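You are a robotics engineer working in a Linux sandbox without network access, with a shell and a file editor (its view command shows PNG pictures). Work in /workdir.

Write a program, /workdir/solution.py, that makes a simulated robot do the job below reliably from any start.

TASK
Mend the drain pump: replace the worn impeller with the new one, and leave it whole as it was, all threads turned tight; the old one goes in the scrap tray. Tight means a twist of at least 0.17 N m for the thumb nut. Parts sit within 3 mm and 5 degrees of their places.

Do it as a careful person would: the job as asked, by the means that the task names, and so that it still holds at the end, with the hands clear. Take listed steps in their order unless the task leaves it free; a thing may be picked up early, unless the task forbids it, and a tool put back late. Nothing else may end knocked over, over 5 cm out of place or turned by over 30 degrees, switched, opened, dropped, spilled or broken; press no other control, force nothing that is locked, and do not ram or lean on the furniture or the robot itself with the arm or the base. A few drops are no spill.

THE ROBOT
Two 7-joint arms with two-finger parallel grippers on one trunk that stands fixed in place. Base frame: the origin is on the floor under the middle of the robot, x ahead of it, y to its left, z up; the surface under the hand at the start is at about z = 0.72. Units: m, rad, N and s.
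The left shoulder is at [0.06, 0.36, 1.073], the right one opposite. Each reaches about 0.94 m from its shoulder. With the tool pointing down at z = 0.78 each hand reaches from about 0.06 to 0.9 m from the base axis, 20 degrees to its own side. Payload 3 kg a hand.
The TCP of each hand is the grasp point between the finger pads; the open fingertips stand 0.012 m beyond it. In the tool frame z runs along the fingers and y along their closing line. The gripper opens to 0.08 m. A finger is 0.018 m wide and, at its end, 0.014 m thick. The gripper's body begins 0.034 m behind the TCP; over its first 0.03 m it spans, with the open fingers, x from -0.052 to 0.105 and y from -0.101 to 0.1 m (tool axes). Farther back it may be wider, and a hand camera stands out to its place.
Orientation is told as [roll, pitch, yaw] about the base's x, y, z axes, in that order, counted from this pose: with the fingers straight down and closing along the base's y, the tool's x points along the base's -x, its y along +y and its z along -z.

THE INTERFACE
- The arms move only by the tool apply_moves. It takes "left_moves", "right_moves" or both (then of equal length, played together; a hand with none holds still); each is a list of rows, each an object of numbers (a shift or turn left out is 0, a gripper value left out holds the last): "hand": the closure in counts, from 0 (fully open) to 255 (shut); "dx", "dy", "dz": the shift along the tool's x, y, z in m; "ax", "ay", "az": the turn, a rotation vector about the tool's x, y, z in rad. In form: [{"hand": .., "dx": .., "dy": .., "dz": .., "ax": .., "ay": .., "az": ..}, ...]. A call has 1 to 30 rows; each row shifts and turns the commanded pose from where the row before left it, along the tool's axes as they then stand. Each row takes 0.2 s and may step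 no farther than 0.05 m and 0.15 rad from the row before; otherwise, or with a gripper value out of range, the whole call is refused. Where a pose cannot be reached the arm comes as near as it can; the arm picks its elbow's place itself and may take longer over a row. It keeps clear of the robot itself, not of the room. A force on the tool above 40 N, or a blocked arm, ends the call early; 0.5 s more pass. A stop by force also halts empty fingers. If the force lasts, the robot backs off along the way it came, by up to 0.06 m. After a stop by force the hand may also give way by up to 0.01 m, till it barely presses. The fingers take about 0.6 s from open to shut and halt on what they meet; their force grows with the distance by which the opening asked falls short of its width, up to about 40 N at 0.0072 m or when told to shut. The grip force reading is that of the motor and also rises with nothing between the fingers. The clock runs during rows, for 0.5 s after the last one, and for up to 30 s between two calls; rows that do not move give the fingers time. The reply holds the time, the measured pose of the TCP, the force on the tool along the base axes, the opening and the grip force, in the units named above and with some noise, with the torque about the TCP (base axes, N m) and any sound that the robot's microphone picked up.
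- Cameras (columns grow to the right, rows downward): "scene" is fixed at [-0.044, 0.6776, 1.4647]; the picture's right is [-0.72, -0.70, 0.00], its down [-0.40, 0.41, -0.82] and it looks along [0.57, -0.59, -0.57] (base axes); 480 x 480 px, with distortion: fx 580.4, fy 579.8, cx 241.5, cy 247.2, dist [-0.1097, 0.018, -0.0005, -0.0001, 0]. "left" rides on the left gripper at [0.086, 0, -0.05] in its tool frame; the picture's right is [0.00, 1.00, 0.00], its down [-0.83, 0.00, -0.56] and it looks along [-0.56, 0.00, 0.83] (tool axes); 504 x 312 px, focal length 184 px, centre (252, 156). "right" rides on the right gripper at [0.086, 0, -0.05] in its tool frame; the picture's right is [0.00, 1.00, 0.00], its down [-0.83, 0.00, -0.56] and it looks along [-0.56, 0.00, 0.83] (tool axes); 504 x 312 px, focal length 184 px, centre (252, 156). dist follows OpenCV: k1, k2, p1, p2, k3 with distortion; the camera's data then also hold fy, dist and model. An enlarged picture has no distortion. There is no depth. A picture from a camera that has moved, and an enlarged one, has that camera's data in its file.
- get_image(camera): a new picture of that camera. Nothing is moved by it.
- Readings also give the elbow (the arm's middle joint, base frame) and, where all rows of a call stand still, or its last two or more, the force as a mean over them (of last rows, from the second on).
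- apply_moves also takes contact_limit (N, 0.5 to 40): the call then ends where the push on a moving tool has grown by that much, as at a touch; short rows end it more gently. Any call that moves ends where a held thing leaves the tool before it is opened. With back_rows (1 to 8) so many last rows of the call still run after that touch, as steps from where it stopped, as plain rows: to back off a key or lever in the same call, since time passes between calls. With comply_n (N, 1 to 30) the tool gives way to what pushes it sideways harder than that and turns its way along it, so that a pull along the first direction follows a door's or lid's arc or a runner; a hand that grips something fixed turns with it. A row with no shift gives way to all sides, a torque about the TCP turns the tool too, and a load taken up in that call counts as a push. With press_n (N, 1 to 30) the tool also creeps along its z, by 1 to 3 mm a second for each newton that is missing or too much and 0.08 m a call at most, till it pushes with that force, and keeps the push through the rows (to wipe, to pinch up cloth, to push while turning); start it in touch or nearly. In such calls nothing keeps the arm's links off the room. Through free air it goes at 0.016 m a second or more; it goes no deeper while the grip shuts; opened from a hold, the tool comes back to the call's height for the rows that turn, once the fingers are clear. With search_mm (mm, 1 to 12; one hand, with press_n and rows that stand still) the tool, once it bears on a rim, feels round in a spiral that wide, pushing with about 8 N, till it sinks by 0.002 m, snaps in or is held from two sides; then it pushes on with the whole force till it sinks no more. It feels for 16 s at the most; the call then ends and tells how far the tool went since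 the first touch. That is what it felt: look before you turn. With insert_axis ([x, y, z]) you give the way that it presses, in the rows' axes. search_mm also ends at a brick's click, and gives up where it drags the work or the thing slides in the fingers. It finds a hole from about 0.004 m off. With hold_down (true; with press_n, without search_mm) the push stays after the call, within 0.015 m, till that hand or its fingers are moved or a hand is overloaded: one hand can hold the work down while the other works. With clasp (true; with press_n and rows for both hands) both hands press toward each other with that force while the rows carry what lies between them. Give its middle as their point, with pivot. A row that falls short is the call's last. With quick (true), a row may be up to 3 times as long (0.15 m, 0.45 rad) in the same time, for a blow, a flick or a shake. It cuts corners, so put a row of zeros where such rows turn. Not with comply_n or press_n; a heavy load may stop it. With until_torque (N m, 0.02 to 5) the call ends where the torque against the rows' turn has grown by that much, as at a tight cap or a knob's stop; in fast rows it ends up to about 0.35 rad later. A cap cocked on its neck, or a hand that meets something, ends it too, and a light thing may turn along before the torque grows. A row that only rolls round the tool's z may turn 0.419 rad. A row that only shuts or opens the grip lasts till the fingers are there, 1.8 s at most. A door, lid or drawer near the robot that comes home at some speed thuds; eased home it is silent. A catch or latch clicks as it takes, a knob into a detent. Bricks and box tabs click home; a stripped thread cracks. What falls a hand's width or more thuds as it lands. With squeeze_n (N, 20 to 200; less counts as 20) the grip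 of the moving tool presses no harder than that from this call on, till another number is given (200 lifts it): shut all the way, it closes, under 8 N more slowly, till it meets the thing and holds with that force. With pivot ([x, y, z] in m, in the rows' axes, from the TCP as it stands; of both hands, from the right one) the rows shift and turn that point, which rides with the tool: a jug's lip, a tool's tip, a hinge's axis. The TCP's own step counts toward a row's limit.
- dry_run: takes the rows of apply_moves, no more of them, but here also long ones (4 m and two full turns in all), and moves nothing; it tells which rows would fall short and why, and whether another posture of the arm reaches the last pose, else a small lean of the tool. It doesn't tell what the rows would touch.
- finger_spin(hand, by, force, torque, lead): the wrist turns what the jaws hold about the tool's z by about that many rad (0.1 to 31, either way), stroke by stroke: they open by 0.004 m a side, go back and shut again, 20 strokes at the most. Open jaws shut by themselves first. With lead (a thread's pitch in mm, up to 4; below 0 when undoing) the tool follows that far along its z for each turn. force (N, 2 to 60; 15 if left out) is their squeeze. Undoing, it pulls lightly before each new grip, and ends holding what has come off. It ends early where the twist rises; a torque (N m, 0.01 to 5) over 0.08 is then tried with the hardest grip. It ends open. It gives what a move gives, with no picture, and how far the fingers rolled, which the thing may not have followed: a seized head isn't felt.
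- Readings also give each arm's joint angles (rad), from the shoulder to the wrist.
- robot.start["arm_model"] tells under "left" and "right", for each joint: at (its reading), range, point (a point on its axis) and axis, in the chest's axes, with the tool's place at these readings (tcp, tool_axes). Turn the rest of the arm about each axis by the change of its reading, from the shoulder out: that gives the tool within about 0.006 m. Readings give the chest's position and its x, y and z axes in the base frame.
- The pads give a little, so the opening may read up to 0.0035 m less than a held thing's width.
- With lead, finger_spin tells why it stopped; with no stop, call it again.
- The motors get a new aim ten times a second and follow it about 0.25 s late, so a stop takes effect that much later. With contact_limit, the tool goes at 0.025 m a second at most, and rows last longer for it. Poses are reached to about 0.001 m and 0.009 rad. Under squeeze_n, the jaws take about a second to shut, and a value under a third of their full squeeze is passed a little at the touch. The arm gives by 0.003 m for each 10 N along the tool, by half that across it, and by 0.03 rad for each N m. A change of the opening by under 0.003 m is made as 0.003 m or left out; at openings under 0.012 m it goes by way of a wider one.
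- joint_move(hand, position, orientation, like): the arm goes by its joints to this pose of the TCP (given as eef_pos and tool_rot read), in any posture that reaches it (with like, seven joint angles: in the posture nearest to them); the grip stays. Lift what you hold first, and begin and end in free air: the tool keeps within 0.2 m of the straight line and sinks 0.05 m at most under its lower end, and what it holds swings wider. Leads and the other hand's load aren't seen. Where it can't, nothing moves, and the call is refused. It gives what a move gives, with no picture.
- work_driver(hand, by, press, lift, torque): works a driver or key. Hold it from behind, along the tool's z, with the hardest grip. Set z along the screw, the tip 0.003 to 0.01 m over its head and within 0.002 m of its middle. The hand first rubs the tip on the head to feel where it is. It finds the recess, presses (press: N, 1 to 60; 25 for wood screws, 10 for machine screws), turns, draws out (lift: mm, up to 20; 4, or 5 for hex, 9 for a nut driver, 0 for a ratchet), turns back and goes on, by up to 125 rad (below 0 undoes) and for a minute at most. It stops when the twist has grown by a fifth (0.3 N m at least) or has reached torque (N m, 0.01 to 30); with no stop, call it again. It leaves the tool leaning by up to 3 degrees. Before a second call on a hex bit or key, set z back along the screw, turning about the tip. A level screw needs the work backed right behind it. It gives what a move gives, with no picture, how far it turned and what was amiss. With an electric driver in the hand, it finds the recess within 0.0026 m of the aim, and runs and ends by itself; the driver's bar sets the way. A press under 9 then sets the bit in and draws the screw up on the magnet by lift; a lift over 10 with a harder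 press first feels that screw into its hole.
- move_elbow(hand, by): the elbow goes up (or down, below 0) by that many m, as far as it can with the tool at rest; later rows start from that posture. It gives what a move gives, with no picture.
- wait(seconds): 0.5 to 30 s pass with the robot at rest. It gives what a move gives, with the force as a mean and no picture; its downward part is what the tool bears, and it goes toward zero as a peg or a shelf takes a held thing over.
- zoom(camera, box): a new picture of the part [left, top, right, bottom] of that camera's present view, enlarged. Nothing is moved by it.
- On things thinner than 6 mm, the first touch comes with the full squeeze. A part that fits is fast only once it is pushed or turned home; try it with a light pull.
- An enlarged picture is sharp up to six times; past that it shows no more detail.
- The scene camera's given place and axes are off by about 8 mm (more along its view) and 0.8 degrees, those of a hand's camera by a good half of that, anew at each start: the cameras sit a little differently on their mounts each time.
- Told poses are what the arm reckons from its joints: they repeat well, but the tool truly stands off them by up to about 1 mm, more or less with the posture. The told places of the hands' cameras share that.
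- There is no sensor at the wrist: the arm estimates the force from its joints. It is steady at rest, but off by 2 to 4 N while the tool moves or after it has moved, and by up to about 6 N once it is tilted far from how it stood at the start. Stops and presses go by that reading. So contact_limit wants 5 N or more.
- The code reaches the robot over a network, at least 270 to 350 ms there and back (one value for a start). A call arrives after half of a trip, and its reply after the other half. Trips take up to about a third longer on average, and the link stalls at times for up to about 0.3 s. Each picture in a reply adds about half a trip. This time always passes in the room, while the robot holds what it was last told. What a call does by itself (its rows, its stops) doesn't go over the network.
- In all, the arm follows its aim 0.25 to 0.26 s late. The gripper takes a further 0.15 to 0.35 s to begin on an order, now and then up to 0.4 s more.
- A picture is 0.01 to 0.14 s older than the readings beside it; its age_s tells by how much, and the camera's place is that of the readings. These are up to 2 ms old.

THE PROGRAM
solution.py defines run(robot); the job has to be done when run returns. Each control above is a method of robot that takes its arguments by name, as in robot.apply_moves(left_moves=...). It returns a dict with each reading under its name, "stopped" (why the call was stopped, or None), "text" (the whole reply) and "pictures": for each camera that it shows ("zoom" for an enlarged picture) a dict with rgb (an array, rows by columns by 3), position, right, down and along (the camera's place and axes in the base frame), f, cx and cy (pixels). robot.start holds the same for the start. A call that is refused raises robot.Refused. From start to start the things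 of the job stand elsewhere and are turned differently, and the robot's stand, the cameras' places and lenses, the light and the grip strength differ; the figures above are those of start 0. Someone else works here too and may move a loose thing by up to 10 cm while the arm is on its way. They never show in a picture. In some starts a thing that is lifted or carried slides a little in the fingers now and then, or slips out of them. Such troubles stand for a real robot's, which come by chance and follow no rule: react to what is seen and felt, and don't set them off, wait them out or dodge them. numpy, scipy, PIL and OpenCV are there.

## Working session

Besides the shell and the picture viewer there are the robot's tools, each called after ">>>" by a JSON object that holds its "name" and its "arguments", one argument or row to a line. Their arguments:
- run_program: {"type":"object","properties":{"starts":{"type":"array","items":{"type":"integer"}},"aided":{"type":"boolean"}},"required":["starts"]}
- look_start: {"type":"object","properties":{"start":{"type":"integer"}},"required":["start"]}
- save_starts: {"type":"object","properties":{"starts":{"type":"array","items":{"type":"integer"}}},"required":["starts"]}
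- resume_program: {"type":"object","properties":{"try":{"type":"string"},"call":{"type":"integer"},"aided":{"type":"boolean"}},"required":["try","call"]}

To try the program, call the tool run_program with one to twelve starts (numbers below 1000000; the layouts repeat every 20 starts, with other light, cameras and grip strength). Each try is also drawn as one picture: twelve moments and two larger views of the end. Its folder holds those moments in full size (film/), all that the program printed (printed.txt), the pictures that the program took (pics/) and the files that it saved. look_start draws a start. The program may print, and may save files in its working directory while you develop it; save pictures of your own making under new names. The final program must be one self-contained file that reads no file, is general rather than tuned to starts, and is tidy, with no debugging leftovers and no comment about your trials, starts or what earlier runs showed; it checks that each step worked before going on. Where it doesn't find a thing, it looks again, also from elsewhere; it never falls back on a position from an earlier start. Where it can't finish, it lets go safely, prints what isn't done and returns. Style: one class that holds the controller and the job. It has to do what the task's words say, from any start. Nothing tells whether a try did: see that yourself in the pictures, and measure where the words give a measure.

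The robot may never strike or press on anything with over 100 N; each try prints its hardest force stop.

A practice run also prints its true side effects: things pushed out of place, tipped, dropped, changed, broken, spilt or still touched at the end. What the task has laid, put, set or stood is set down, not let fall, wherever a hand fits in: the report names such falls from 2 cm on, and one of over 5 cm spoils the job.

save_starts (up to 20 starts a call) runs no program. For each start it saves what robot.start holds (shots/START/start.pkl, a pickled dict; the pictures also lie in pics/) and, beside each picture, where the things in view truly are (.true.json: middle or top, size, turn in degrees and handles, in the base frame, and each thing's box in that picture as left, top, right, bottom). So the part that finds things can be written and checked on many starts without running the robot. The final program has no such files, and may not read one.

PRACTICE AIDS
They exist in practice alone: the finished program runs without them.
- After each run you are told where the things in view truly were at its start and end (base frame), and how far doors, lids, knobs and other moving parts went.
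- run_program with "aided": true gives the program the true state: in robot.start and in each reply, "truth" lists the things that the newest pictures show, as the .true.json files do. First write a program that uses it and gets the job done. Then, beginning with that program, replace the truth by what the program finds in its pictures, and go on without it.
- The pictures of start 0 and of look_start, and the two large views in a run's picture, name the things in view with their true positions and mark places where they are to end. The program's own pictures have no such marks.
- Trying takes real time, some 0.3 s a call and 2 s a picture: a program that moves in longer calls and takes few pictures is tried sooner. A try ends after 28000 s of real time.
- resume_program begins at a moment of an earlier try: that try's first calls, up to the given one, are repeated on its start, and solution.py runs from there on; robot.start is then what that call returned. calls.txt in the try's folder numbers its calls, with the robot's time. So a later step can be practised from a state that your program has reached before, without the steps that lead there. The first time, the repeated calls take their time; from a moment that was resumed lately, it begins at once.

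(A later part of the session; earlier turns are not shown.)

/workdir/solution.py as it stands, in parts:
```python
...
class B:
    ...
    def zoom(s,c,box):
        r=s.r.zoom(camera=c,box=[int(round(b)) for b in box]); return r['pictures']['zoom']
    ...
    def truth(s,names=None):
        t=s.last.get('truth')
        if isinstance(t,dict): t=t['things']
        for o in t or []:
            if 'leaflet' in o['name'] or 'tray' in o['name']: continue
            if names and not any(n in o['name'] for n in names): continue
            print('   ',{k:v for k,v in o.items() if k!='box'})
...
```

View /workdir/view/a.png

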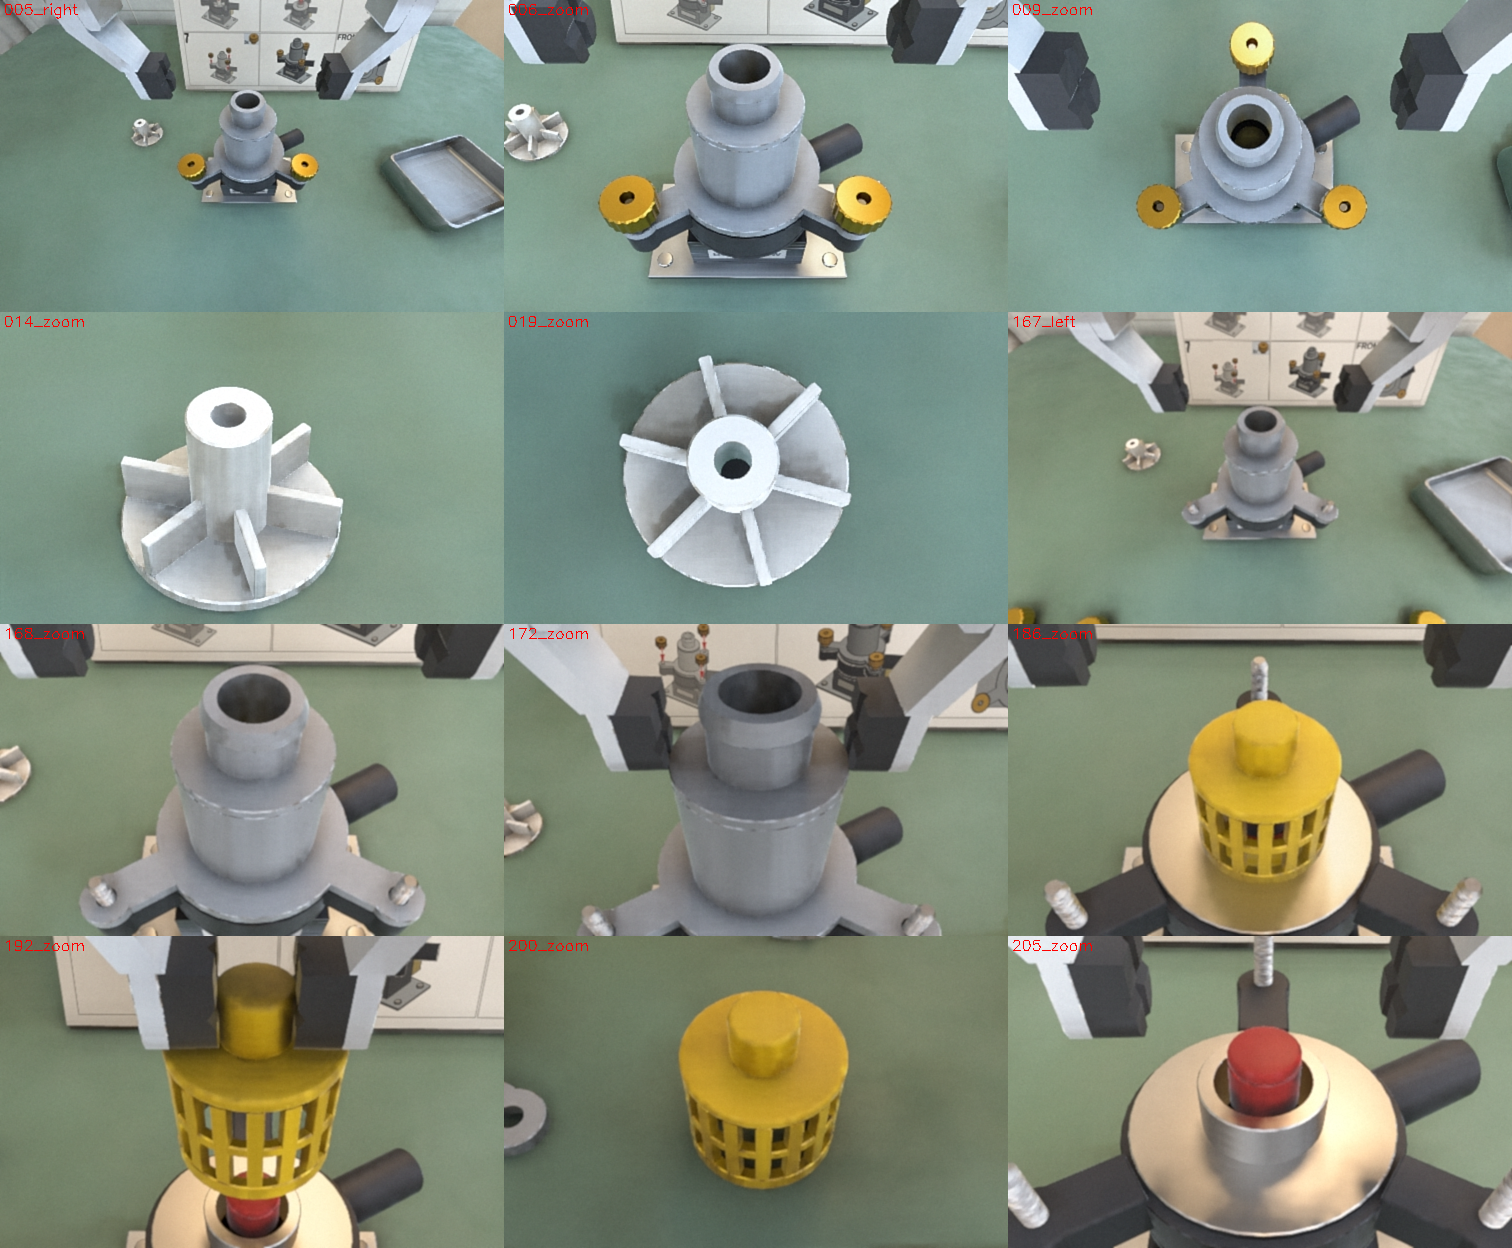

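View /workdir/view/b.png

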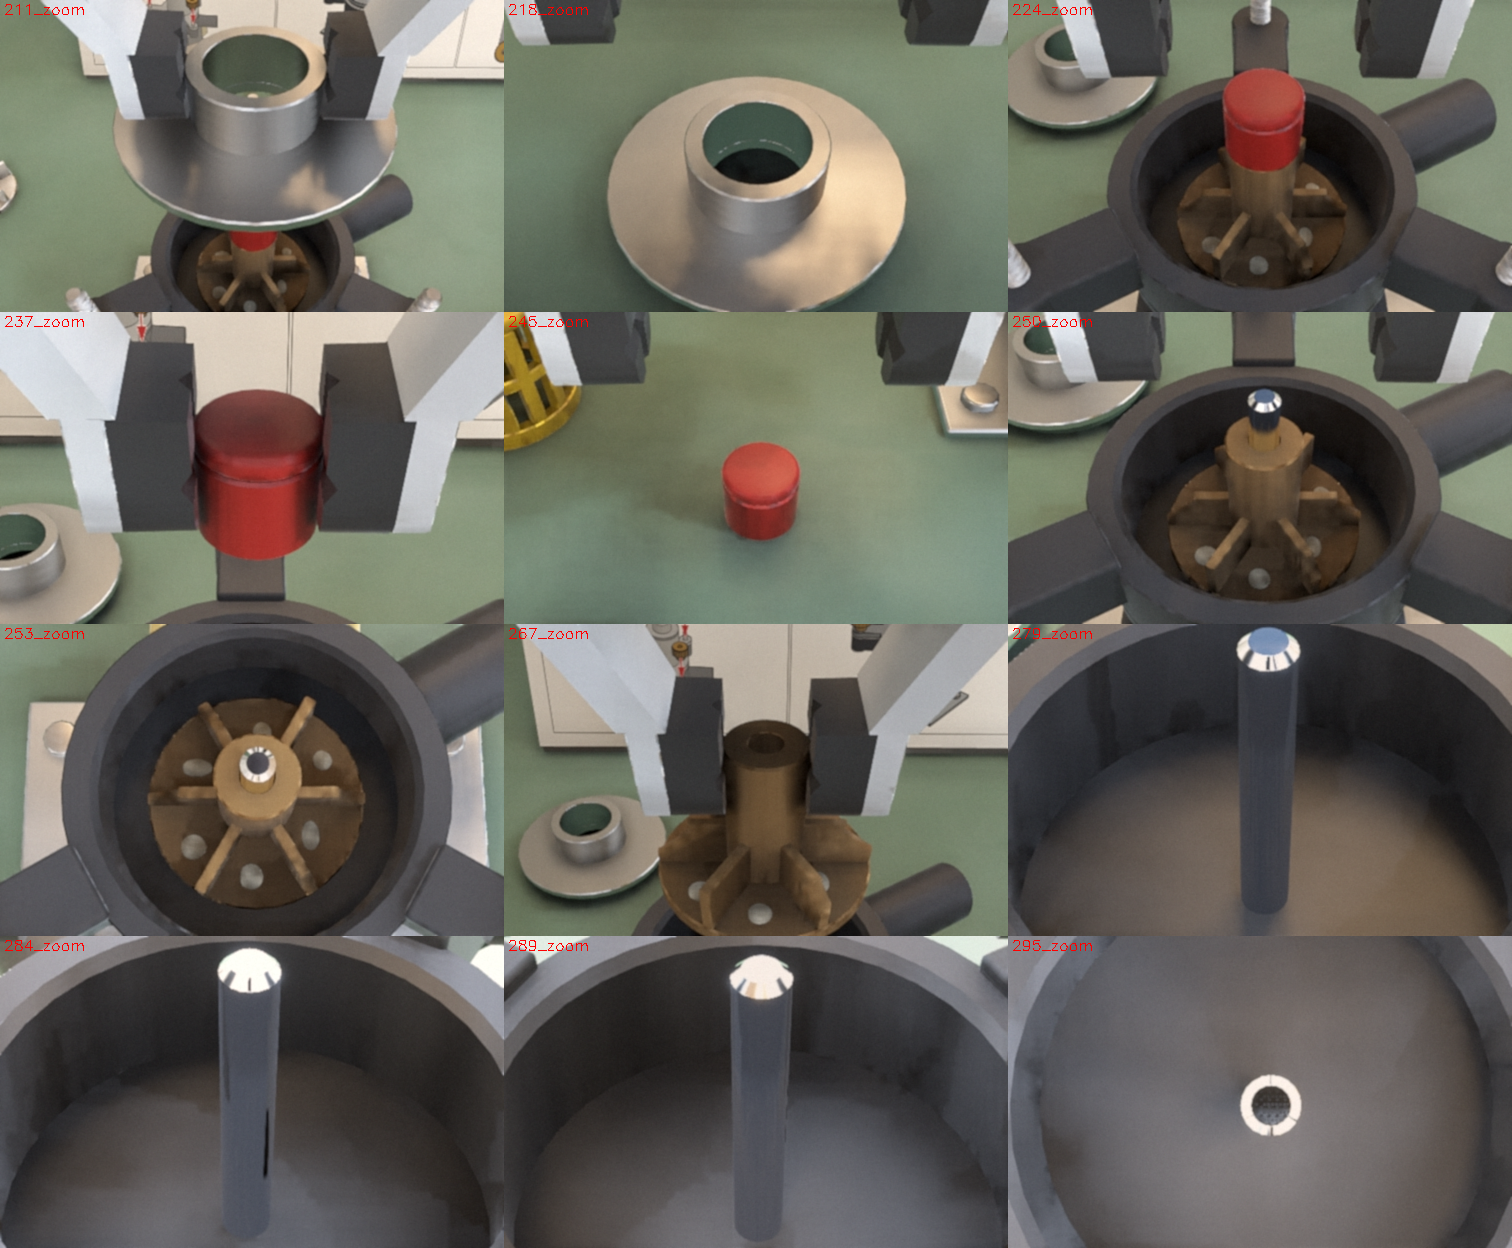

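```bash
cd /workdir; cat > dev/t.py <<'EOF'
import pickle,numpy as np,json,glob
from scipy.spatial.transform import Rotation as Rot
np.set_printoptions(precision=4,suppress=True,linewidth=200)
R0=np.diag([-1.,1,-1]); sizes={}
for s in range(20):
    st=pickle.load(open(f'shots/{s}/start.pkl','rb'))
    if s<6:
      for h in('left','right'):
        p=st['pictures'][h]; R=Rot.from_euler('xyz',st[h+'_tool_rot']).as_matrix()@R0
        print(s,h,R.T@(np.array(p['position'])-st[h+'_eef_pos']),R.T@p['along'],R.T@p['right'],p['f'],p['cx'],p['cy'],p['rgb'].shape,st[h+'_tool_rot'])
    for f in glob.glob(f'shots/{s}/pics/*.true.json'):
        for o in json.load(open(f))['things']:
            if 'size' in o: sizes.setdefault(o['name'],set()).add(tuple(o['size'])+tuple(o.get('foot_top_z',())))
print({k:v for k,v in p.items() if k!='rgb'}); print(sizes)
print(open('runs/012_start13/pics/278_left.json').read()); print(open('runs/012_start13/pics/279_zoom.json').read())
print(st['arm_model']['left'])
EOF
python3 dev/t.py
```

```text
0 left [ 0.085   0.0005 -0.0515] [-0.5647  0.0003  0.8254] [0.0008 1.     0.0002] 184.0 252.0 156.0 (312, 504, 3) [0.0, 0.002, 0.0]
0 right [ 0.0864  0.0001 -0.05  ] [-0.5633  0.0002  0.8262] [0.0015 1.     0.0008] 184.0 252.0 156.0 (312, 504, 3) [0.0, 0.0, 0.0]
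1 left [ 0.0855 -0.001  -0.0514] [-0.5632  0.0006  0.8264] [-0.0004  1.     -0.001 ] 184.0 252.0 156.0 (312, 504, 3) [0.0, 0.0, 0.0]
1 right [ 0.0859  0.0001 -0.05  ] [-0.5629  0.0004  0.8265] [ 0.0002  1.     -0.0005] 184.0 252.0 156.0 (312, 504, 3) [0.0, 0.0, 0.0]
2 left [ 0.0888  0.0008 -0.0502] [-0.5616  0.      0.8274] [0.0011 1.     0.0006] 184.0 252.0 156.0 (312, 504, 3) [0.0, 0.0, -0.002]
2 right [ 0.0861 -0.0002 -0.0503] [-0.5613 -0.0003  0.8277] [0.0004 1.     0.0006] 184.0 252.0 156.0 (312, 504, 3) [0.0, 0.0, 0.0]
3 left [ 0.086  -0.001  -0.0512] [-0.5632  0.0013  0.8264] [ 0.0022  1.     -0.    ] 184.0 252.0 156.0 (312, 504, 3) [-0.002, -0.001, 0.0]
3 right [ 0.0866 -0.0001 -0.0501] [-0.5622  0.0002  0.827 ] [0.0015 1.     0.0006] 184.0 252.0 156.0 (312, 504, 3) [0.0, 0.0, 0.001]
4 left [ 0.0873  0.0002 -0.0514] [-0.5619 -0.0017  0.8272] [0.0008 1.     0.0026] 184.0 252.0 156.0 (312, 504, 3) [0.0, 0.0, 0.003]
4 right [ 0.0862 -0.0002 -0.0503] [-0.5618 -0.0002  0.8272] [0.0014 1.     0.0012] 184.0 252.0 156.0 (312, 504, 3) [0.0, 0.0, -0.002]
5 left [ 0.0866  0.0013 -0.052 ] [-0.561   0.0008  0.8277] [-0.0002  1.     -0.0011] 184.0 252.0 156.0 (312, 504, 3) [0.0, -0.002, 0.002]
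5 right [ 0.0863  0.0002 -0.0501] [-0.5622  0.0008  0.8269] [ 0.0005  1.     -0.0005] 184.0 252.0 156.0 (312, 504, 3) [0.0, 0.0, 0.002]
{'position': array([ 0.3195, -0.0617,  1.1248]), 'right': array([-0.0025,  1.    ,  0.0005]), 'down': array([0.8269, 0.0018, 0.5622]), 'along': array([ 0.5622,  0.0019, -0.8269]), 'f': 184.0, 'cx': 252.0, 'cy': 156.0, 'age_s': 0.074}
{'new impeller': {(0.046, 0.046, 0.03, 0.72, 0.75)}, 'grey pump cover': {(0.122, 0.109, 0.07, 0.787, 0.857)}, 'thumb nut': {(0.025, 0.025, 0.018, 0.792, 0.81)}, 'scrap tray': {(0.13, 0.1, 0.03, 0.72, 0.75), (0.124, 0.094)}, 'pump leaflet': {(0.42, 0.193, 0.265, 0.72, 0.985)}, 'yellow strainer': {(0.04, 0.04, 0.045, 0.787, 0.832)}}
{"position": [0.3045, 0.0296, 0.8771], "right": [-0.0044, 1.0, 0.0007], "down": [0.8279, 0.0032, 0.5609], "along": [0.5609, 0.0031, -0.8279], "f": 184.0, "cx": 252.0, "cy": 156.0, "age_s": 0.026}
{"position": [0.3045, 0.0295, 0.8772], "right": [-0.0044, 1.0, 0.0004], "down": [0.8279, 0.0034, 0.5609], "along": [0.5609, 0.0029, -0.8279], "f": 1104.2, "cx": 252.0, "cy": -12.0, "age_s": 0.023}
{'at': [0.01257, -0.45728, -0.02426, 2.4494, -0.01152, 1.15, -0.00436], 'range': [[-2.86234, 2.86234], [-1.72788, 1.72788], [-2.86234, 2.86234], [0.10472, 3.03687], [-2.86234, 2.86234], [-0.57596, 3.12414], [-3.64774, 2.07694]], 'point': [[0.06, 0.36, 0.0], [0.06, 0.36, 0.0], [-0.0795, 0.3617, 0.2835], [-0.0055, 0.3628, 0.3199], [0.3787, 0.3655, 0.2381], [0.3787, 0.3655, 0.2381], [0.4666, 0.3659, 0.1311]], 'axis': [[0.0, 0.0, -1.0], [0.0125, 0.9999, 0.0], [0.4415, -0.0055, -0.8973], [-0.0093, 0.9999, -0.0107], [-0.9125, -0.0041, 0.4091], [-0.0046, 1.0, -0.0003], [0.0006, 0.0003, 1.0]], 'slides': [False, False, False, False, False, False, False], 'tcp': [0.4665, 0.3659, 0.0311], 'tool_axes': [[-1.0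, -0.0002, 0.0006], [-0.0002, 1.0, -0.0003], [-0.0006, -0.0003, -1.0]]}
```

```bash
cd /workdir; cat > dev/g1.py <<'EOF'
import numpy as np, pickle
from scipy.spatial.transform import Rotation as Rot
DOWN=np.diag([-1.,1,-1])
SH={'left':np.array([0.06,0.36]),'right':np.array([0.06,-0.36])}
SIDE={'left':1,'right':-1}
def frame(a): return Rot.from_euler('xyz',a).as_matrix()@DOWN
TILT=np.radians(34.2)
CAM=np.array([0.086,0,-0.05]); CAMR=np.array([[0,1,0],[-np.cos(TILT),0,-np.sin(TILT)],[-np.sin(TILT),0,np.cos(TILT)]]).T
class G:
    def __init__(s,r): s.r=r; s.now=r.start; s.views=[]; s.truth={}
    def pos(s,h): return np.array(s.now[h+'_eef_pos'])
    def mid(s,h,p):
        d=np.array(p[:2])-SH[h]; return np.arctan2(d[1],d[0])-SIDE[h]*np.pi/4
    def ang(s,h):
        a=np.array(s.now[h+'_tool_rot']); m=s.mid(h,s.pos(h)); a[2]=m+(a[2]-m+np.pi)%(2*np.pi)-np.pi; return a
    def rows(s,h,p,yaw,pitch=0,frm=None):
        p0,a0=frm or (s.pos(h),s.ang(h)); p=np.array(p,float); a=np.array([0,pitch,yaw])
        n=int(max(1,np.ceil(np.linalg.norm(p-p0)/0.04),np.ceil(np.linalg.norm(a-a0)/0.14)))
        out=[]; pc,Rc=p0,frame(a0)
        near=min(0.34,np.linalg.norm(p0[:2]-SH[h]),np.linalg.norm(p[:2]-SH[h]))
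        for i in range(1,n+1):
            q=p0+(p-p0)*i/n; d=q[:2]-SH[h]; q[:2]=SH[h]+d*max(1,near/np.linalg.norm(d))
            l=np.round(Rc.T@(q-pc),4); t=np.round(Rot.from_matrix(Rc.T@frame(a0+(a-a0)*i/n)).as_rotvec(),3)
            out.append(dict(zip(('dx','dy','dz','ax','ay','az'),map(float,[*l,*t]))))
            pc=pc+Rc@l; Rc=Rc@Rot.from_rotvec(t).as_matrix()
        return out
    def go(s,h,p,yaw,pitch=0):
        rows=s.rows(h,p,yaw,pitch)
        while rows: s.now=s.r.apply_moves(**{h+'_moves':rows[:30]}); rows=rows[30:]
        e=np.linalg.norm(s.pos(h)-p); ea=np.abs(s.ang(h)-[0,pitch,yaw]).max()
        if e>0.004 or ea>0.02 or s.now['stopped']: print('OFF',h,np.round(p,3),round(yaw,2),round(e,4),round(ea,3),s.now['stopped'])
    def shot(s,h,tag,P=None,rad=0):
        if P is None: r=s.r.get_image(camera=h); pic=r['pictures'][h]
        else:
            R=frame(s.ang(h)); c=s.pos(h)+R@CAM; A=R@CAMR
            pts=np.array([[P[0]+rad*np.cos(t),P[1]+rad*np.sin(t),z] for t in np.arange(12)*np.pi/6 for z in P[2:]])
            d=(pts-c)@A; u=d[:,:2]/d[:,2:]*184+[252,156]
            lo=np.clip(u.min(0),0,[504,312]); hi=np.clip(u.max(0),0,[504,312])
            r=s.r.zoom(camera=h,box=[int(lo[0]),int(lo[1]),int(np.ceil(hi[0])),int(np.ceil(hi[1]))]); pic=r['pictures']['zoom']
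        t=r.get('truth') or []
        if isinstance(t,dict): t=t['things']
        for o in t:
            if 'centre' in o: s.truth[o['name']]=o
        s.views.append(dict(pic,tag=tag,hand=h,truth=t,tcp=s.pos(h),rpy=s.ang(h),width=s.now[h+'_width']))
    def dry(s,h,pts):
        frm=(s.pos(h),s.ang(h)); rows=[]
        for p,y in pts:
            p=np.array(p); R=frame(frm[1]); l=R.T@(p-frm[0]); t=Rot.from_matrix(R.T@frame([0,0,y])).as_rotvec()
            n=2 if abs(y-frm[1][2])>2 else 1
            for i in range(n):
                q=frm[0]+(p-frm[0])/(n-i); a=frm[1]+(np.array([0,0,y])-frm[1])/(n-i); R=frame(frm[1])
                rows.append(dict(zip(('dx','dy','dz','ax','ay','az'),map(float,[*(R.T@(q-frm[0])),*Rot.from_matrix(R.T@frame(a)).as_rotvec()])))); frm=(q,a)
        t=s.r.dry_run(**{h+'_moves':rows})['text']
        return 'ok' if 'every row is in reach' in t else t[:200]
def run(robot):
    g=G(robot)
    for h,y in(('right',-0.2),('left',0.28)) if g.pos('left')[1]<0.25 and 0 else (('right',-0.2),('left',0.28)):
        g.go(h,[0.42,y,1.08],0,0.4)
    for h in SH: g.shot(h,'survey')
    C=np.array(g.truth['grey pump cover']['centre'][:2])-[0.015,0]; print('C',C)
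    for h in('left','right'):
        o='right' if h=='left' else 'left'
        g.go(o,[0.40,-0.42 if o=='right' else C[1]+0.38,1.06],0)
        m=g.mid(h,C)
        g.go(h,[*C,1.05],m*0.5)
        for k,(z,dy) in enumerate(((0.97,2.1),(0.97,0),(0.97,-2.1),(0.89,-1.05),(0.89,1.05))):
            g.go(h,[*C,z],m+dy)
            if k<3: g.shot(h,'wide')
            g.shot(h,'cal',[*C,0.79,0.82],0.085)
        g.go(h,[*C,0.89],m)
        for k,y in enumerate((np.pi,-np.pi/3,np.pi/3)):
            N=C+0.06*np.array([np.cos(k*2*np.pi/3),np.sin(k*2*np.pi/3)]); mm=g.mid(h,N); y=mm+(y-mm+np.pi)%(2*np.pi)-np.pi
            if abs(y-mm)<2.4:
                print(h,'ABC'[k],'r %.3f'%np.linalg.norm(N-SH[h]),'dyaw %.0f'%np.degrees(y-mm),g.dry(h,[([*N,0.89],y),([*N,0.815],y),([*N,0.815],y+0.7),([*N,0.815],y-0.7),([*N,0.87],y-0.7)]))
        g.go(h,[*C,0.97],0)
        for n in('new impeller','scrap tray'):
            if n not in g.truth: print('unseen',n); continue
            P=np.array(g.truth[n]['centre'][:2]); r=np.linalg.norm(P-SH[h])
            if 0.33<r<0.76 and (h=='left')==(n=='new impeller') or n=='new impeller' and np.linalg.norm(P-SH['left'])>0.76 and h=='right':
                g.go(h,[*P,0.97],0); g.shot(h,n+' wide')
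                if n=='new impeller':
                    g.go(h,[P[0]+0.04,P[1],0.9],0); g.shot(h,n,[*P,0.72,0.75],0.04)
                    g.go(h,[P[0],P[1],0.87],0); g.shot(h,n,[*P,0.72,0.75],0.04)
                    g.go(h,[*P,0.97],0)
        g.go(h,[*g.pos(h)[:2],1.05],0)
    pickle.dump(dict(views=g.views,truth=g.truth,C=C),open('data.pkl','wb'))
EOF
cp dev/g1.py solution.py
```

```text
(no output)
```

>>> {"name": "run_program", "arguments": {
  "starts": [2,7,11,15],
  "aided": true
}}

```text
start 2: the program ran to its end; ended at 92 s after 54 calls; force stops 0; side effects: none; picture: runs/021_start2/film.png
truly, at the start (base frame, m): new impeller middle [0.501, 0.249, 0.735], turned 116.0 degrees; yellow strainer middle [0.39, 0.23, 0.809], turned -90.0 degrees; grey pump cover middle [0.405, 0.23, 0.822], turned -90.0 degrees; thumb nut middle [0.45, 0.23, 0.801], turned -90.0 degrees; thumb nut middle [0.36, 0.282, 0.801], turned -90.0 degrees; thumb nut middle [0.36, 0.178, 0.801], turned -90.0 degrees; scrap tray top [0.395, 0.031, 0.724], turned -113.0 degrees; scrap tray middle [0.395, 0.031, 0.735], turned -113.0 degrees; pump leaflet middle [0.74, 0.216, 0.853], turned -98.0 degrees
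truly, at the end (base frame, m): new impeller middle [0.501, 0.249, 0.735], turned 116.0 degrees; yellow strainer middle [0.39, 0.23, 0.809], turned -90.0 degrees; grey pump cover middle [0.405, 0.23, 0.822], turned -90.0 degrees; thumb nut middle [0.45, 0.23, 0.801], turned -90.0 degrees; thumb nut middle [0.36, 0.282, 0.801], turned -90.0 degrees; thumb nut middle [0.36, 0.178, 0.801], turned -90.0 degrees; scrap tray top [0.395, 0.031, 0.724], turned -113.0 degrees; scrap tray middle [0.395, 0.031, 0.735], turned -113.0 degrees
C [0.39 0.23]
left A r 0.411 dyaw -117 ok
left B r 0.310 dyaw -0 ok
left C r 0.351 dyaw 136 ok
right A r 0.707 dyaw 78 ok
right C r 0.616 dyaw -46 ok

start 7: the program ran to its end; ended at 89 s after 54 calls; force stops 0; side effects: none; picture: runs/021_start7/film.png
truly, at the start (base frame, m): new impeller middle [0.459, 0.132, 0.735], turned -31.0 degrees; yellow strainer middle [0.59, 0.13, 0.809], turned -90.0 degrees; grey pump cover middle [0.605, 0.13, 0.822], turned -90.0 degrees; thumb nut middle [0.65, 0.13, 0.801], turned -90.0 degrees; thumb nut middle [0.56, 0.182, 0.801], turned -90.0 degrees; thumb nut middle [0.56, 0.078, 0.801], turned -90.0 degrees; scrap tray top [0.603, -0.206, 0.724], turned -22.0 degrees; scrap tray middle [0.603, -0.206, 0.735], turned -22.0 degrees; pump leaflet middle [0.803, 0.238, 0.853], turned -83.0 degrees
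truly, at the end (base frame, m): new impeller middle [0.459, 0.132, 0.735], turned -31.0 degrees; yellow strainer middle [0.59, 0.13, 0.809], turned -90.0 degrees; grey pump cover middle [0.605, 0.13, 0.822], turned -90.0 degrees; thumb nut middle [0.65, 0.13, 0.801], turned -90.0 degrees; thumb nut middle [0.56, 0.182, 0.801], turned -90.0 degrees; thumb nut middle [0.56, 0.078, 0.801], turned -90.0 degrees; scrap tray top [0.603, -0.206, 0.724], turned -22.0 degrees; scrap tray middle [0.603, -0.206, 0.735], turned -22.0 degrees
C [0.59 0.13]
left A r 0.633 dyaw -114 ok
left B r 0.531 dyaw 5 ok
left C r 0.574 dyaw 134 ok
right A r 0.767 dyaw 95 ok
right C r 0.665 dyaw -26 ok

start 11: the program ran to its end; ended at 94 s after 54 calls; force stops 0; side effects: none; picture: runs/021_start11/film.png
truly, at the start (base frame, m): new impeller middle [0.499, 0.382, 0.735], turned 57.0 degrees; yellow strainer middle [0.44, 0.23, 0.809], turned -90.0 degrees; grey pump cover middle [0.455, 0.23, 0.822], turned -90.0 degrees; thumb nut middle [0.5, 0.23, 0.801], turned -90.0 degrees; thumb nut middle [0.41, 0.282, 0.801], turned -90.0 degrees; thumb nut middle [0.41, 0.178, 0.801], turned -90.0 degrees; scrap tray top [0.351, 0.057, 0.724], turned 127.0 degrees; scrap tray middle [0.351, 0.057, 0.735], turned 127.0 degrees; pump leaflet middle [0.659, 0.339, 0.853], turned -90.0 degrees
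truly, at the end (base frame, m): new impeller middle [0.499, 0.382, 0.735], turned 57.0 degrees; yellow strainer middle [0.44, 0.23, 0.809], turned -90.0 degrees; grey pump cover middle [0.455, 0.23, 0.822], turned -90.0 degrees; thumb nut middle [0.5, 0.23, 0.801], turned -90.0 degrees; thumb nut middle [0.41, 0.282, 0.801], turned -90.0 degrees; thumb nut middle [0.41, 0.178, 0.801], turned -90.0 degrees; scrap tray top [0.351, 0.057, 0.724], turned 127.0 degrees; scrap tray middle [0.351, 0.057, 0.735], turned 127.0 degrees; pump leaflet middle [0.659, 0.339, 0.853], turned -90.0 degrees
C [0.44 0.23]
left A r 0.459 dyaw -119 ok
left B r 0.359 dyaw -2 ok
left C r 0.394 dyaw 132 ok
right A r 0.736 dyaw 82 ok
right C r 0.642 dyaw -42 ok

start 15: the program ran to its end; ended at 89 s after 53 calls; force stops 0; side effects: none; picture: runs/021_start15/film.png
truly, at the start (base frame, m): new impeller middle [0.67, 0.057, 0.735], turned -104.0 degrees; yellow strainer middle [0.54, -0.02, 0.809], turned -90.0 degrees; grey pump cover middle [0.555, -0.02, 0.822], turned -90.0 degrees; thumb nut middle [0.6, -0.02, 0.801], turned -90.0 degrees; thumb nut middle [0.51, 0.032, 0.801], turned -90.0 degrees; thumb nut middle [0.51, -0.072, 0.801], turned -90.0 degrees; scrap tray top [0.69, -0.1, 0.724], turned 12.0 degrees; scrap tray middle [0.69, -0.1, 0.735], turned 12.0 degrees
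truly, at the end (base frame, m): new impeller middle [0.67, 0.057, 0.735], turned -104.0 degrees; yellow strainer middle [0.54, -0.02, 0.809], turned -90.0 degrees; grey pump cover middle [0.555, -0.02, 0.822], turned -90.0 degrees; thumb nut middle [0.6, -0.02, 0.801], turned -90.0 degrees; thumb nut middle [0.51, 0.032, 0.801], turned -90.0 degrees; thumb nut middle [0.51, -0.072, 0.801], turned -90.0 degrees; scrap tray top [0.69, -0.1, 0.724], turned 12.0 degrees; scrap tray middle [0.69, -0.1, 0.735], turned 12.0 degrees; pump leaflet middle [0.912, 0.033, 0.853], turned -88.0 degrees
C [ 0.54 -0.02]
left A r 0.660 dyaw -100 ok
left B r 0.557 dyaw 21 ok
right A r 0.638 dyaw 103 ok
right C r 0.534 dyaw -18 ok
```

```bash
cd /workdir; ls runs
```

```text
002_start13
003_start13
004_start13
005_start13
006_start13
007_start13
008_start13
009_start13
010_start13
011_start13
012_start13
013_start13
014_start13
015_start13
016_start13
017_start13
018_start13
019_start13
020_start13
021_start11
021_start15
021_start2
021_start7
```

>>> {"name": "run_program", "arguments": {
  "starts": [0,1,3,5,6,9,10,12,16,17,18,19],
  "aided": true
}}

```text
start 0: the program ran to its end; ended at 86 s after 53 calls; force stops 0; side effects: none; picture: runs/022_start0/film.png
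truly, at the start (base frame, m): new impeller middle [0.424, -0.059, 0.735], turned -13.0 degrees; grey pump cover middle [0.405, 0.13, 0.822], turned -90.0 degrees; thumb nut middle [0.45, 0.13, 0.801], turned -90.0 degrees; thumb nut middle [0.36, 0.182, 0.801], turned -90.0 degrees; thumb nut middle [0.36, 0.078, 0.801], turned -90.0 degrees; scrap tray top [0.289, -0.008, 0.724], turned -2.0 degrees; pump leaflet middle [0.597, 0.064, 0.853], turned -88.0 degrees; scrap tray middle [0.289, -0.008, 0.735], turned -2.0 degrees
truly, at the end (base frame, m): new impeller middle [0.424, -0.059, 0.735], turned -13.0 degrees; grey pump cover middle [0.405, 0.13, 0.822], turned -90.0 degrees; thumb nut middle [0.45, 0.13, 0.801], turned -90.0 degrees; thumb nut middle [0.36, 0.182, 0.801], turned -90.0 degrees; thumb nut middle [0.36, 0.078, 0.801], turned -90.0 degrees; scrap tray top [0.289, -0.008, 0.724], turned -2.0 degrees; scrap tray middle [0.289, -0.008, 0.735], turned -2.0 degrees; pump leaflet middle [0.597, 0.064, 0.853], turned -88.0 degrees
C [0.39 0.13]
left A r 0.453 dyaw -104 ok
left B r 0.349 dyaw 16 ok
right A r 0.626 dyaw 84 ok
right C r 0.531 dyaw -41 ok

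start 1: the program ran to its end; ended at 91 s after 53 calls; force stops 0; side effects: none; picture: runs/022_start1/film.png
truly, at the start (base frame, m): new impeller middle [0.419, -0.045, 0.735], turned -81.0 degrees; yellow strainer middle [0.39, 0.08, 0.809], turned -90.0 degrees; grey pump cover middle [0.405, 0.08, 0.822], turned -90.0 degrees; thumb nut middle [0.45, 0.08, 0.801], turned -90.0 degrees; thumb nut middle [0.36, 0.132, 0.801], turned -90.0 degrees; thumb nut middle [0.36, 0.028, 0.801], turned -90.0 degrees; scrap tray top [0.551, -0.145, 0.724], turned -57.0 degrees; pump leaflet middle [0.646, 0.212, 0.853], turned -78.0 degrees; scrap tray middle [0.551, -0.145, 0.735], turned -57.0 degrees
truly, at the end (base frame, m): new impeller middle [0.419, -0.045, 0.735], turned -81.0 degrees; yellow strainer middle [0.39, 0.08, 0.809], turned -90.0 degrees; grey pump cover middle [0.405, 0.08, 0.822], turned -90.0 degrees; thumb nut middle [0.45, 0.08, 0.801], turned -90.0 degrees; thumb nut middle [0.36, 0.132, 0.801], turned -90.0 degrees; thumb nut middle [0.36, 0.028, 0.801], turned -90.0 degrees; scrap tray top [0.551, -0.145, 0.724], turned -57.0 degrees; scrap tray middle [0.551, -0.145, 0.735], turned -57.0 degrees; pump leaflet middle [0.646, 0.212, 0.853], turned -78.0 degrees
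C [0.39 0.08]
left A r 0.480 dyaw -99 ok
left B r 0.377 dyaw 22 ok
right A r 0.588 dyaw 87 ok
right C r 0.490 dyaw -37 ok

start 3: the program ran to its end; ended at 90 s after 53 calls; force stops 0; side effects: none; picture: runs/022_start3/film.png
truly, at the start (base frame, m): new impeller middle [0.422, -0.173, 0.735], turned 66.0 degrees; yellow strainer middle [0.44, 0.13, 0.809], turned -90.0 degrees; grey pump cover middle [0.455, 0.13, 0.822], turned -90.0 degrees; thumb nut middle [0.5, 0.13, 0.801], turned -90.0 degrees; thumb nut middle [0.41, 0.182, 0.801], turned -90.0 degrees; thumb nut middle [0.41, 0.078, 0.801], turned -90.0 degrees; scrap tray top [0.389, -0.061, 0.724], turned 9.0 degrees; pump leaflet middle [0.73, -0.004, 0.853], turned -100.0 degrees
truly, at the end (base frame, m): new impeller middle [0.422, -0.173, 0.735], turned 66.0 degrees; yellow strainer middle [0.44, 0.13, 0.809], turned -90.0 degrees; grey pump cover middle [0.455, 0.13, 0.822], turned -90.0 degrees; thumb nut middle [0.5, 0.13, 0.801], turned -90.0 degrees; thumb nut middle [0.41, 0.182, 0.801], turned -90.0 degrees; thumb nut middle [0.41, 0.078, 0.801], turned -90.0 degrees; scrap tray top [0.389, -0.061, 0.724], turned 9.0 degrees; scrap tray middle [0.389, -0.061, 0.735], turned 9.0 degrees; pump leaflet middle [0.73, -0.004, 0.853], turned -100.0 degrees
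C [0.44 0.13]
left A r 0.496 dyaw -107 ok
left B r 0.393 dyaw 12 ok
OFF left [0.4  0.51 1.06] 0 0.0045 0.005 None
right A r 0.659 dyaw 87 ok
right C r 0.561 dyaw -36 ok

start 5: the program ran to its end; ended at 90 s after 53 calls; force stops 0; side effects: none; picture: runs/022_start5/film.png
truly, at the start (base frame, m): new impeller middle [0.466, 0.063, 0.735], turned -14.0 degrees; yellow strainer middle [0.39, 0.13, 0.809], turned -90.0 degrees; grey pump cover middle [0.405, 0.13, 0.822], turned -90.0 degrees; thumb nut middle [0.45, 0.13, 0.801], turned -90.0 degrees; thumb nut middle [0.36, 0.182, 0.801], turned -90.0 degrees; thumb nut middle [0.36, 0.078, 0.801], turned -90.0 degrees; scrap tray top [0.448, -0.083, 0.724], turned -72.0 degrees; scrap tray middle [0.448, -0.083, 0.735], turned -72.0 degrees
truly, at the end (base frame, m): new impeller middle [0.466, 0.063, 0.735], turned -14.0 degrees; yellow strainer middle [0.39, 0.13, 0.809], turned -90.0 degrees; grey pump cover middle [0.405, 0.13, 0.822], turned -90.0 degrees; thumb nut middle [0.45, 0.13, 0.801], turned -90.0 degrees; thumb nut middle [0.36, 0.182, 0.801], turned -90.0 degrees; thumb nut middle [0.36, 0.078, 0.801], turned -90.0 degrees; scrap tray top [0.448, -0.083, 0.724], turned -72.0 degrees; scrap tray middle [0.448, -0.083, 0.735], turned -72.0 degrees; pump leaflet middle [0.763, 0.063, 0.853], turned -91.0 degrees
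C [0.39 0.13]
left A r 0.453 dyaw -104 ok
left B r 0.349 dyaw 16 ok
right A r 0.626 dyaw 84 ok
right C r 0.531 dyaw -41 ok

start 6: the program ran to its end; ended at 85 s after 53 calls; force stops 0; side effects: none; picture: runs/022_start6/film.png
truly, at the start (base frame, m): new impeller middle [0.346, 0.157, 0.735], turned 34.0 degrees; grey pump cover middle [0.455, 0.18, 0.822], turned -90.0 degrees; thumb nut middle [0.5, 0.18, 0.801], turned -90.0 degrees; thumb nut middle [0.41, 0.232, 0.801], turned -90.0 degrees; thumb nut middle [0.41, 0.128, 0.801], turned -90.0 degrees; scrap tray top [0.478, -0.057, 0.724], turned 142.0 degrees; scrap tray middle [0.478, -0.057, 0.735], turned 142.0 degrees; pump leaflet middle [0.736, 0.293, 0.853], turned -108.0 degrees
truly, at the end (base frame, m): new impeller middle [0.346, 0.157, 0.735], turned 34.0 degrees; grey pump cover middle [0.455, 0.18, 0.822], turned -90.0 degrees; thumb nut middle [0.5, 0.18, 0.801], turned -90.0 degrees; thumb nut middle [0.41, 0.232, 0.801], turned -90.0 degrees; thumb nut middle [0.41, 0.128, 0.801], turned -90.0 degrees; scrap tray top [0.478, -0.057, 0.724], turned 142.0 degrees; scrap tray middle [0.478, -0.057, 0.735], turned 142.0 degrees
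C [0.44 0.18]
left A r 0.475 dyaw -113 ok
left B r 0.373 dyaw 5 ok
right A r 0.697 dyaw 84 ok
right C r 0.601 dyaw -39 ok

start 9: the program ran to its end; ended at 89 s after 53 calls; force stops 0; side effects: none; picture: runs/022_start9/film.png
truly, at the start (base frame, m): new impeller middle [0.352, -0.087, 0.735], turned -52.0 degrees; yellow strainer middle [0.44, 0.03, 0.809], turned -90.0 degrees; grey pump cover middle [0.455, 0.03, 0.822], turned -90.0 degrees; thumb nut middle [0.5, 0.03, 0.801], turned -90.0 degrees; thumb nut middle [0.41, 0.082, 0.801], turned -90.0 degrees; thumb nut middle [0.41, -0.022, 0.801], turned -90.0 degrees; scrap tray top [0.525, -0.17, 0.724], turned 45.0 degrees; scrap tray middle [0.525, -0.17, 0.735], turned 45.0 degrees; pump leaflet middle [0.785, 0.142, 0.853], turned -101.0 degrees
truly, at the end (base frame, m): new impeller middle [0.352, -0.087, 0.735], turned -52.0 degrees; yellow strainer middle [0.44, 0.03, 0.809], turned -90.0 degrees; grey pump cover middle [0.455, 0.03, 0.822], turned -90.0 degrees; thumb nut middle [0.5, 0.03, 0.801], turned -90.0 degrees; thumb nut middle [0.41, 0.082, 0.801], turned -90.0 degrees; thumb nut middle [0.41, -0.022, 0.801], turned -90.0 degrees; scrap tray top [0.525, -0.17, 0.724], turned 45.0 degrees; scrap tray middle [0.525, -0.17, 0.735], turned 45.0 degrees
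C [0.44 0.03]
left A r 0.550 dyaw -98 ok
left B r 0.447 dyaw 23 ok
right A r 0.588 dyaw 93 ok
right C r 0.487 dyaw -29 ok

start 10: the program ran to its end; ended at 88 s after 53 calls; force stops 0; side effects: none; picture: runs/022_start10/film.png
truly, at the start (base frame, m): new impeller middle [0.301, 0.065, 0.735], turned 147.0 degrees; yellow strainer middle [0.39, 0.13, 0.809], turned -90.0 degrees; grey pump cover middle [0.405, 0.13, 0.822], turned -90.0 degrees; thumb nut middle [0.45, 0.13, 0.801], turned -90.0 degrees; thumb nut middle [0.36, 0.182, 0.801], turned -90.0 degrees; thumb nut middle [0.36, 0.078, 0.801], turned -90.0 degrees; scrap tray top [0.394, -0.13, 0.724], turned -44.0 degrees; pump leaflet middle [0.69, 0.224, 0.853], turned -84.0 degrees; scrap tray middle [0.394, -0.13, 0.735], turned -44.0 degrees
truly, at the end (base frame, m): new impeller middle [0.301, 0.065, 0.735], turned 147.0 degrees; yellow strainer middle [0.39, 0.13, 0.809], turned -90.0 degrees; grey pump cover middle [0.405, 0.13, 0.822], turned -90.0 degrees; thumb nut middle [0.45, 0.13, 0.801], turned -90.0 degrees; thumb nut middle [0.36, 0.182, 0.801], turned -90.0 degrees; thumb nut middle [0.36, 0.078, 0.801], turned -90.0 degrees; scrap tray top [0.394, -0.13, 0.724], turned -44.0 degrees; scrap tray middle [0.394, -0.13, 0.735], turned -44.0 degrees
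C [0.39 0.13]
left A r 0.453 dyaw -104 ok
left B r 0.349 dyaw 16 ok
right A r 0.626 dyaw 84 ok
right C r 0.531 dyaw -41 ok

start 12: the program ran to its end; ended at 82 s after 53 calls; force stops 0; side effects: none; picture: runs/022_start12/film.png
truly, at the start (base frame, m): new impeller middle [0.58, 0.208, 0.735], turned 166.0 degrees; grey pump cover middle [0.555, 0.08, 0.822], turned -90.0 degrees; thumb nut middle [0.6, 0.08, 0.801], turned -90.0 degrees; thumb nut middle [0.51, 0.132, 0.801], turned -90.0 degrees; thumb nut middle [0.51, 0.028, 0.801], turned -90.0 degrees; scrap tray top [0.667, -0.25, 0.724], turned -108.0 degrees; scrap tray middle [0.667, -0.25, 0.735], turned -108.0 degrees
truly, at the end (base frame, m): new impeller middle [0.58, 0.208, 0.735], turned 166.0 degrees; grey pump cover middle [0.555, 0.08, 0.822], turned -90.0 degrees; thumb nut middle [0.6, 0.08, 0.801], turned -90.0 degrees; thumb nut middle [0.51, 0.132, 0.801], turned -90.0 degrees; thumb nut middle [0.51, 0.028, 0.801], turned -90.0 degrees; scrap tray top [0.667, -0.25, 0.724], turned -108.0 degrees; scrap tray middle [0.667, -0.25, 0.735], turned -108.0 degrees
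C [0.54 0.08]
left A r 0.608 dyaw -108 ok
left B r 0.504 dyaw 12 ok
right A r 0.697 dyaw 96 ok
right C r 0.594 dyaw -26 ok

start 16: the program ran to its end; ended at 92 s after 53 calls; force stops 0; side effects: none; picture: runs/022_start16/film.png
truly, at the start (base frame, m): new impeller middle [0.376, -0.019, 0.735], turned 13.0 degrees; grey pump cover middle [0.455, 0.08, 0.822], turned -90.0 degrees; thumb nut middle [0.5, 0.08, 0.801], turned -90.0 degrees; thumb nut middle [0.41, 0.132, 0.801], turned -90.0 degrees; thumb nut middle [0.41, 0.028, 0.801], turned -90.0 degrees; scrap tray top [0.56, -0.105, 0.724], turned 141.0 degrees; pump leaflet middle [0.791, 0.198, 0.853], turned -99.0 degrees; scrap tray middle [0.56, -0.105, 0.735], turned 141.0 degrees
truly, at the end (base frame, m): new impeller middle [0.376, -0.019, 0.735], turned 13.0 degrees; grey pump cover middle [0.455, 0.08, 0.822], turned -90.0 degrees; thumb nut middle [0.5, 0.08, 0.801], turned -90.0 degrees; thumb nut middle [0.41, 0.132, 0.801], turned -90.0 degrees; thumb nut middle [0.41, 0.028, 0.801], turned -90.0 degrees; scrap tray top [0.56, -0.105, 0.724], turned 141.0 degrees; scrap tray middle [0.56, -0.105, 0.735], turned 141.0 degrees
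C [0.44 0.08]
left A r 0.522 dyaw -103 ok
left B r 0.418 dyaw 18 ok
right A r 0.622 dyaw 90 ok
right C r 0.523 dyaw -33 ok

start 17: the program ran to its end; ended at 91 s after 53 calls; force stops 0; side effects: none; picture: runs/022_start17/film.png
truly, at the start (base frame, m): new impeller middle [0.539, 0.048, 0.735], turned -27.0 degrees; grey pump cover middle [0.455, 0.13, 0.822], turned -90.0 degrees; thumb nut middle [0.5, 0.13, 0.801], turned -90.0 degrees; thumb nut middle [0.41, 0.182, 0.801], turned -90.0 degrees; thumb nut middle [0.41, 0.078, 0.801], turned -90.0 degrees; scrap tray top [0.562, -0.102, 0.724], turned -51.0 degrees; scrap tray middle [0.562, -0.102, 0.735], turned -51.0 degrees; pump leaflet middle [0.793, 0.152, 0.853], turned -96.0 degrees
truly, at the end (base frame, m): new impeller middle [0.539, 0.048, 0.735], turned -27.0 degrees; yellow strainer middle [0.44, 0.13, 0.809], turned -90.0 degrees; grey pump cover middle [0.455, 0.13, 0.822], turned -90.0 degrees; thumb nut middle [0.5, 0.13, 0.801], turned -90.0 degrees; thumb nut middle [0.41, 0.182, 0.801], turned -90.0 degrees; thumb nut middle [0.41, 0.078, 0.801], turned -90.0 degrees; scrap tray top [0.562, -0.102, 0.724], turned -51.0 degrees; scrap tray middle [0.562, -0.102, 0.735], turned -51.0 degrees; pump leaflet middle [0.793, 0.152, 0.853], turned -96.0 degrees
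C [0.44 0.13]
left A r 0.496 dyaw -107 ok
left B r 0.393 dyaw 12 ok
right A r 0.659 dyaw 87 ok
right C r 0.561 dyaw -36 ok

start 18: the program ran to its end; ended at 86 s after 53 calls; force stops 0; side effects: none; picture: runs/022_start18/film.png
truly, at the start (base frame, m): new impeller middle [0.467, -0.036, 0.735], turned -99.0 degrees; yellow strainer middle [0.39, 0.13, 0.809], turned -90.0 degrees; grey pump cover middle [0.405, 0.13, 0.822], turned -90.0 degrees; thumb nut middle [0.45, 0.13, 0.801], turned -90.0 degrees; thumb nut middle [0.36, 0.182, 0.801], turned -90.0 degrees; thumb nut middle [0.36, 0.078, 0.801], turned -90.0 degrees; scrap tray top [0.367, -0.185, 0.724], turned -64.0 degrees; pump leaflet middle [0.659, 0.155, 0.853], turned -103.0 degrees; scrap tray middle [0.367, -0.185, 0.735], turned -64.0 degrees
truly, at the end (base frame, m): new impeller middle [0.467, -0.036, 0.735], turned -99.0 degrees; yellow strainer middle [0.39, 0.13, 0.809], turned -90.0 degrees; grey pump cover middle [0.405, 0.13, 0.822], turned -90.0 degrees; thumb nut middle [0.45, 0.13, 0.801], turned -90.0 degrees; thumb nut middle [0.36, 0.182, 0.801], turned -90.0 degrees; thumb nut middle [0.36, 0.078, 0.801], turned -90.0 degrees; scrap tray top [0.367, -0.185, 0.724], turned -64.0 degrees; scrap tray middle [0.367, -0.185, 0.735], turned -64.0 degrees
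C [0.39 0.13]
left A r 0.453 dyaw -104 ok
left B r 0.349 dyaw 16 ok
right A r 0.626 dyaw 84 ok
right C r 0.531 dyaw -41 ok

start 19: the program ran to its end; ended at 84 s after 54 calls; force stops 0; side effects: none; picture: runs/022_start19/film.png
truly, at the start (base frame, m): new impeller middle [0.487, 0.067, 0.735], turned -153.0 degrees; yellow strainer middle [0.49, 0.18, 0.809], turned -90.0 degrees; grey pump cover middle [0.505, 0.18, 0.822], turned -90.0 degrees; thumb nut middle [0.55, 0.18, 0.801], turned -90.0 degrees; thumb nut middle [0.46, 0.232, 0.801], turned -90.0 degrees; thumb nut middle [0.46, 0.128, 0.801], turned -90.0 degrees; scrap tray top [0.401, -0.153, 0.724], turned -89.0 degrees; scrap tray middle [0.401, -0.153, 0.735], turned -89.0 degrees; pump leaflet middle [0.753, 0.292, 0.853], turned -97.0 degrees
truly, at the end (base frame, m): new impeller middle [0.487, 0.067, 0.735], turned -153.0 degrees; yellow strainer middle [0.49, 0.18, 0.809], turned -90.0 degrees; grey pump cover middle [0.505, 0.18, 0.822], turned -90.0 degrees; thumb nut middle [0.55, 0.18, 0.801], turned -90.0 degrees; thumb nut middle [0.46, 0.232, 0.801], turned -90.0 degrees; thumb nut middle [0.46, 0.128, 0.801], turned -90.0 degrees; scrap tray top [0.401, -0.153, 0.724], turned -89.0 degrees; scrap tray middle [0.401, -0.153, 0.735], turned -89.0 degrees
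C [0.49 0.18]
left A r 0.522 dyaw -115 ok
left B r 0.420 dyaw 3 ok
left C r 0.462 dyaw 135 ok
right A r 0.729 dyaw 87 ok
right C r 0.631 dyaw -36 ok
```

```bash
cd /workdir; ls runs/021_start2; cat > dev/d.py <<'EOF'
import pickle,glob,re,numpy as np,cv2
np.set_printoptions(precision=4,suppress=True,linewidth=200)
def load(pat='runs/02[12]_start*'):
    return {int(re.search(r'start(\d+)',f).group(1)):pickle.load(open(f,'rb')) for f in sorted(glob.glob(pat+'/**/data.pkl',recursive=True))}
def mont(name,ims,cols,sc=1):
    ims=[cv2.resize(i,None,fx=sc,fy=sc,interpolation=cv2.INTER_AREA) if sc!=1 else i for i in ims]
    H=max(i.shape[0] for i in ims);W=max(i.shape[1] for i in ims); o=[]
    for i in ims:
        c=np.zeros((H,W,3),np.uint8); c[:i.shape[0],:i.shape[1]]=i if i.ndim==3 else i[...,None]; o.append(c)
    while len(o)%cols:o.append(o[0]*0)
    cv2.imwrite('view/'+name+'.png',np.vstack([np.hstack(o[r:r+cols]) for r in range(0,len(o),cols)])[...,::-1])
EOF
cd dev; cat > t.py <<'EOF'
import os; os.chdir('/workdir')
from d import *
D=load(); print(list(D))
mont('a',[d['views'][k%2]['rgb'][::-1,::-1] for k,(s,d) in enumerate(sorted(D.items()))],4,0.8)
EOF
python3 t.py
```

```text
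calls.txt
data.pkl
film
film.png
pics
printed.txt
solution.py
[11, 15, 2, 7, 0, 1, 10, 12, 16, 17, 18, 19, 3, 5, 6, 9]
```

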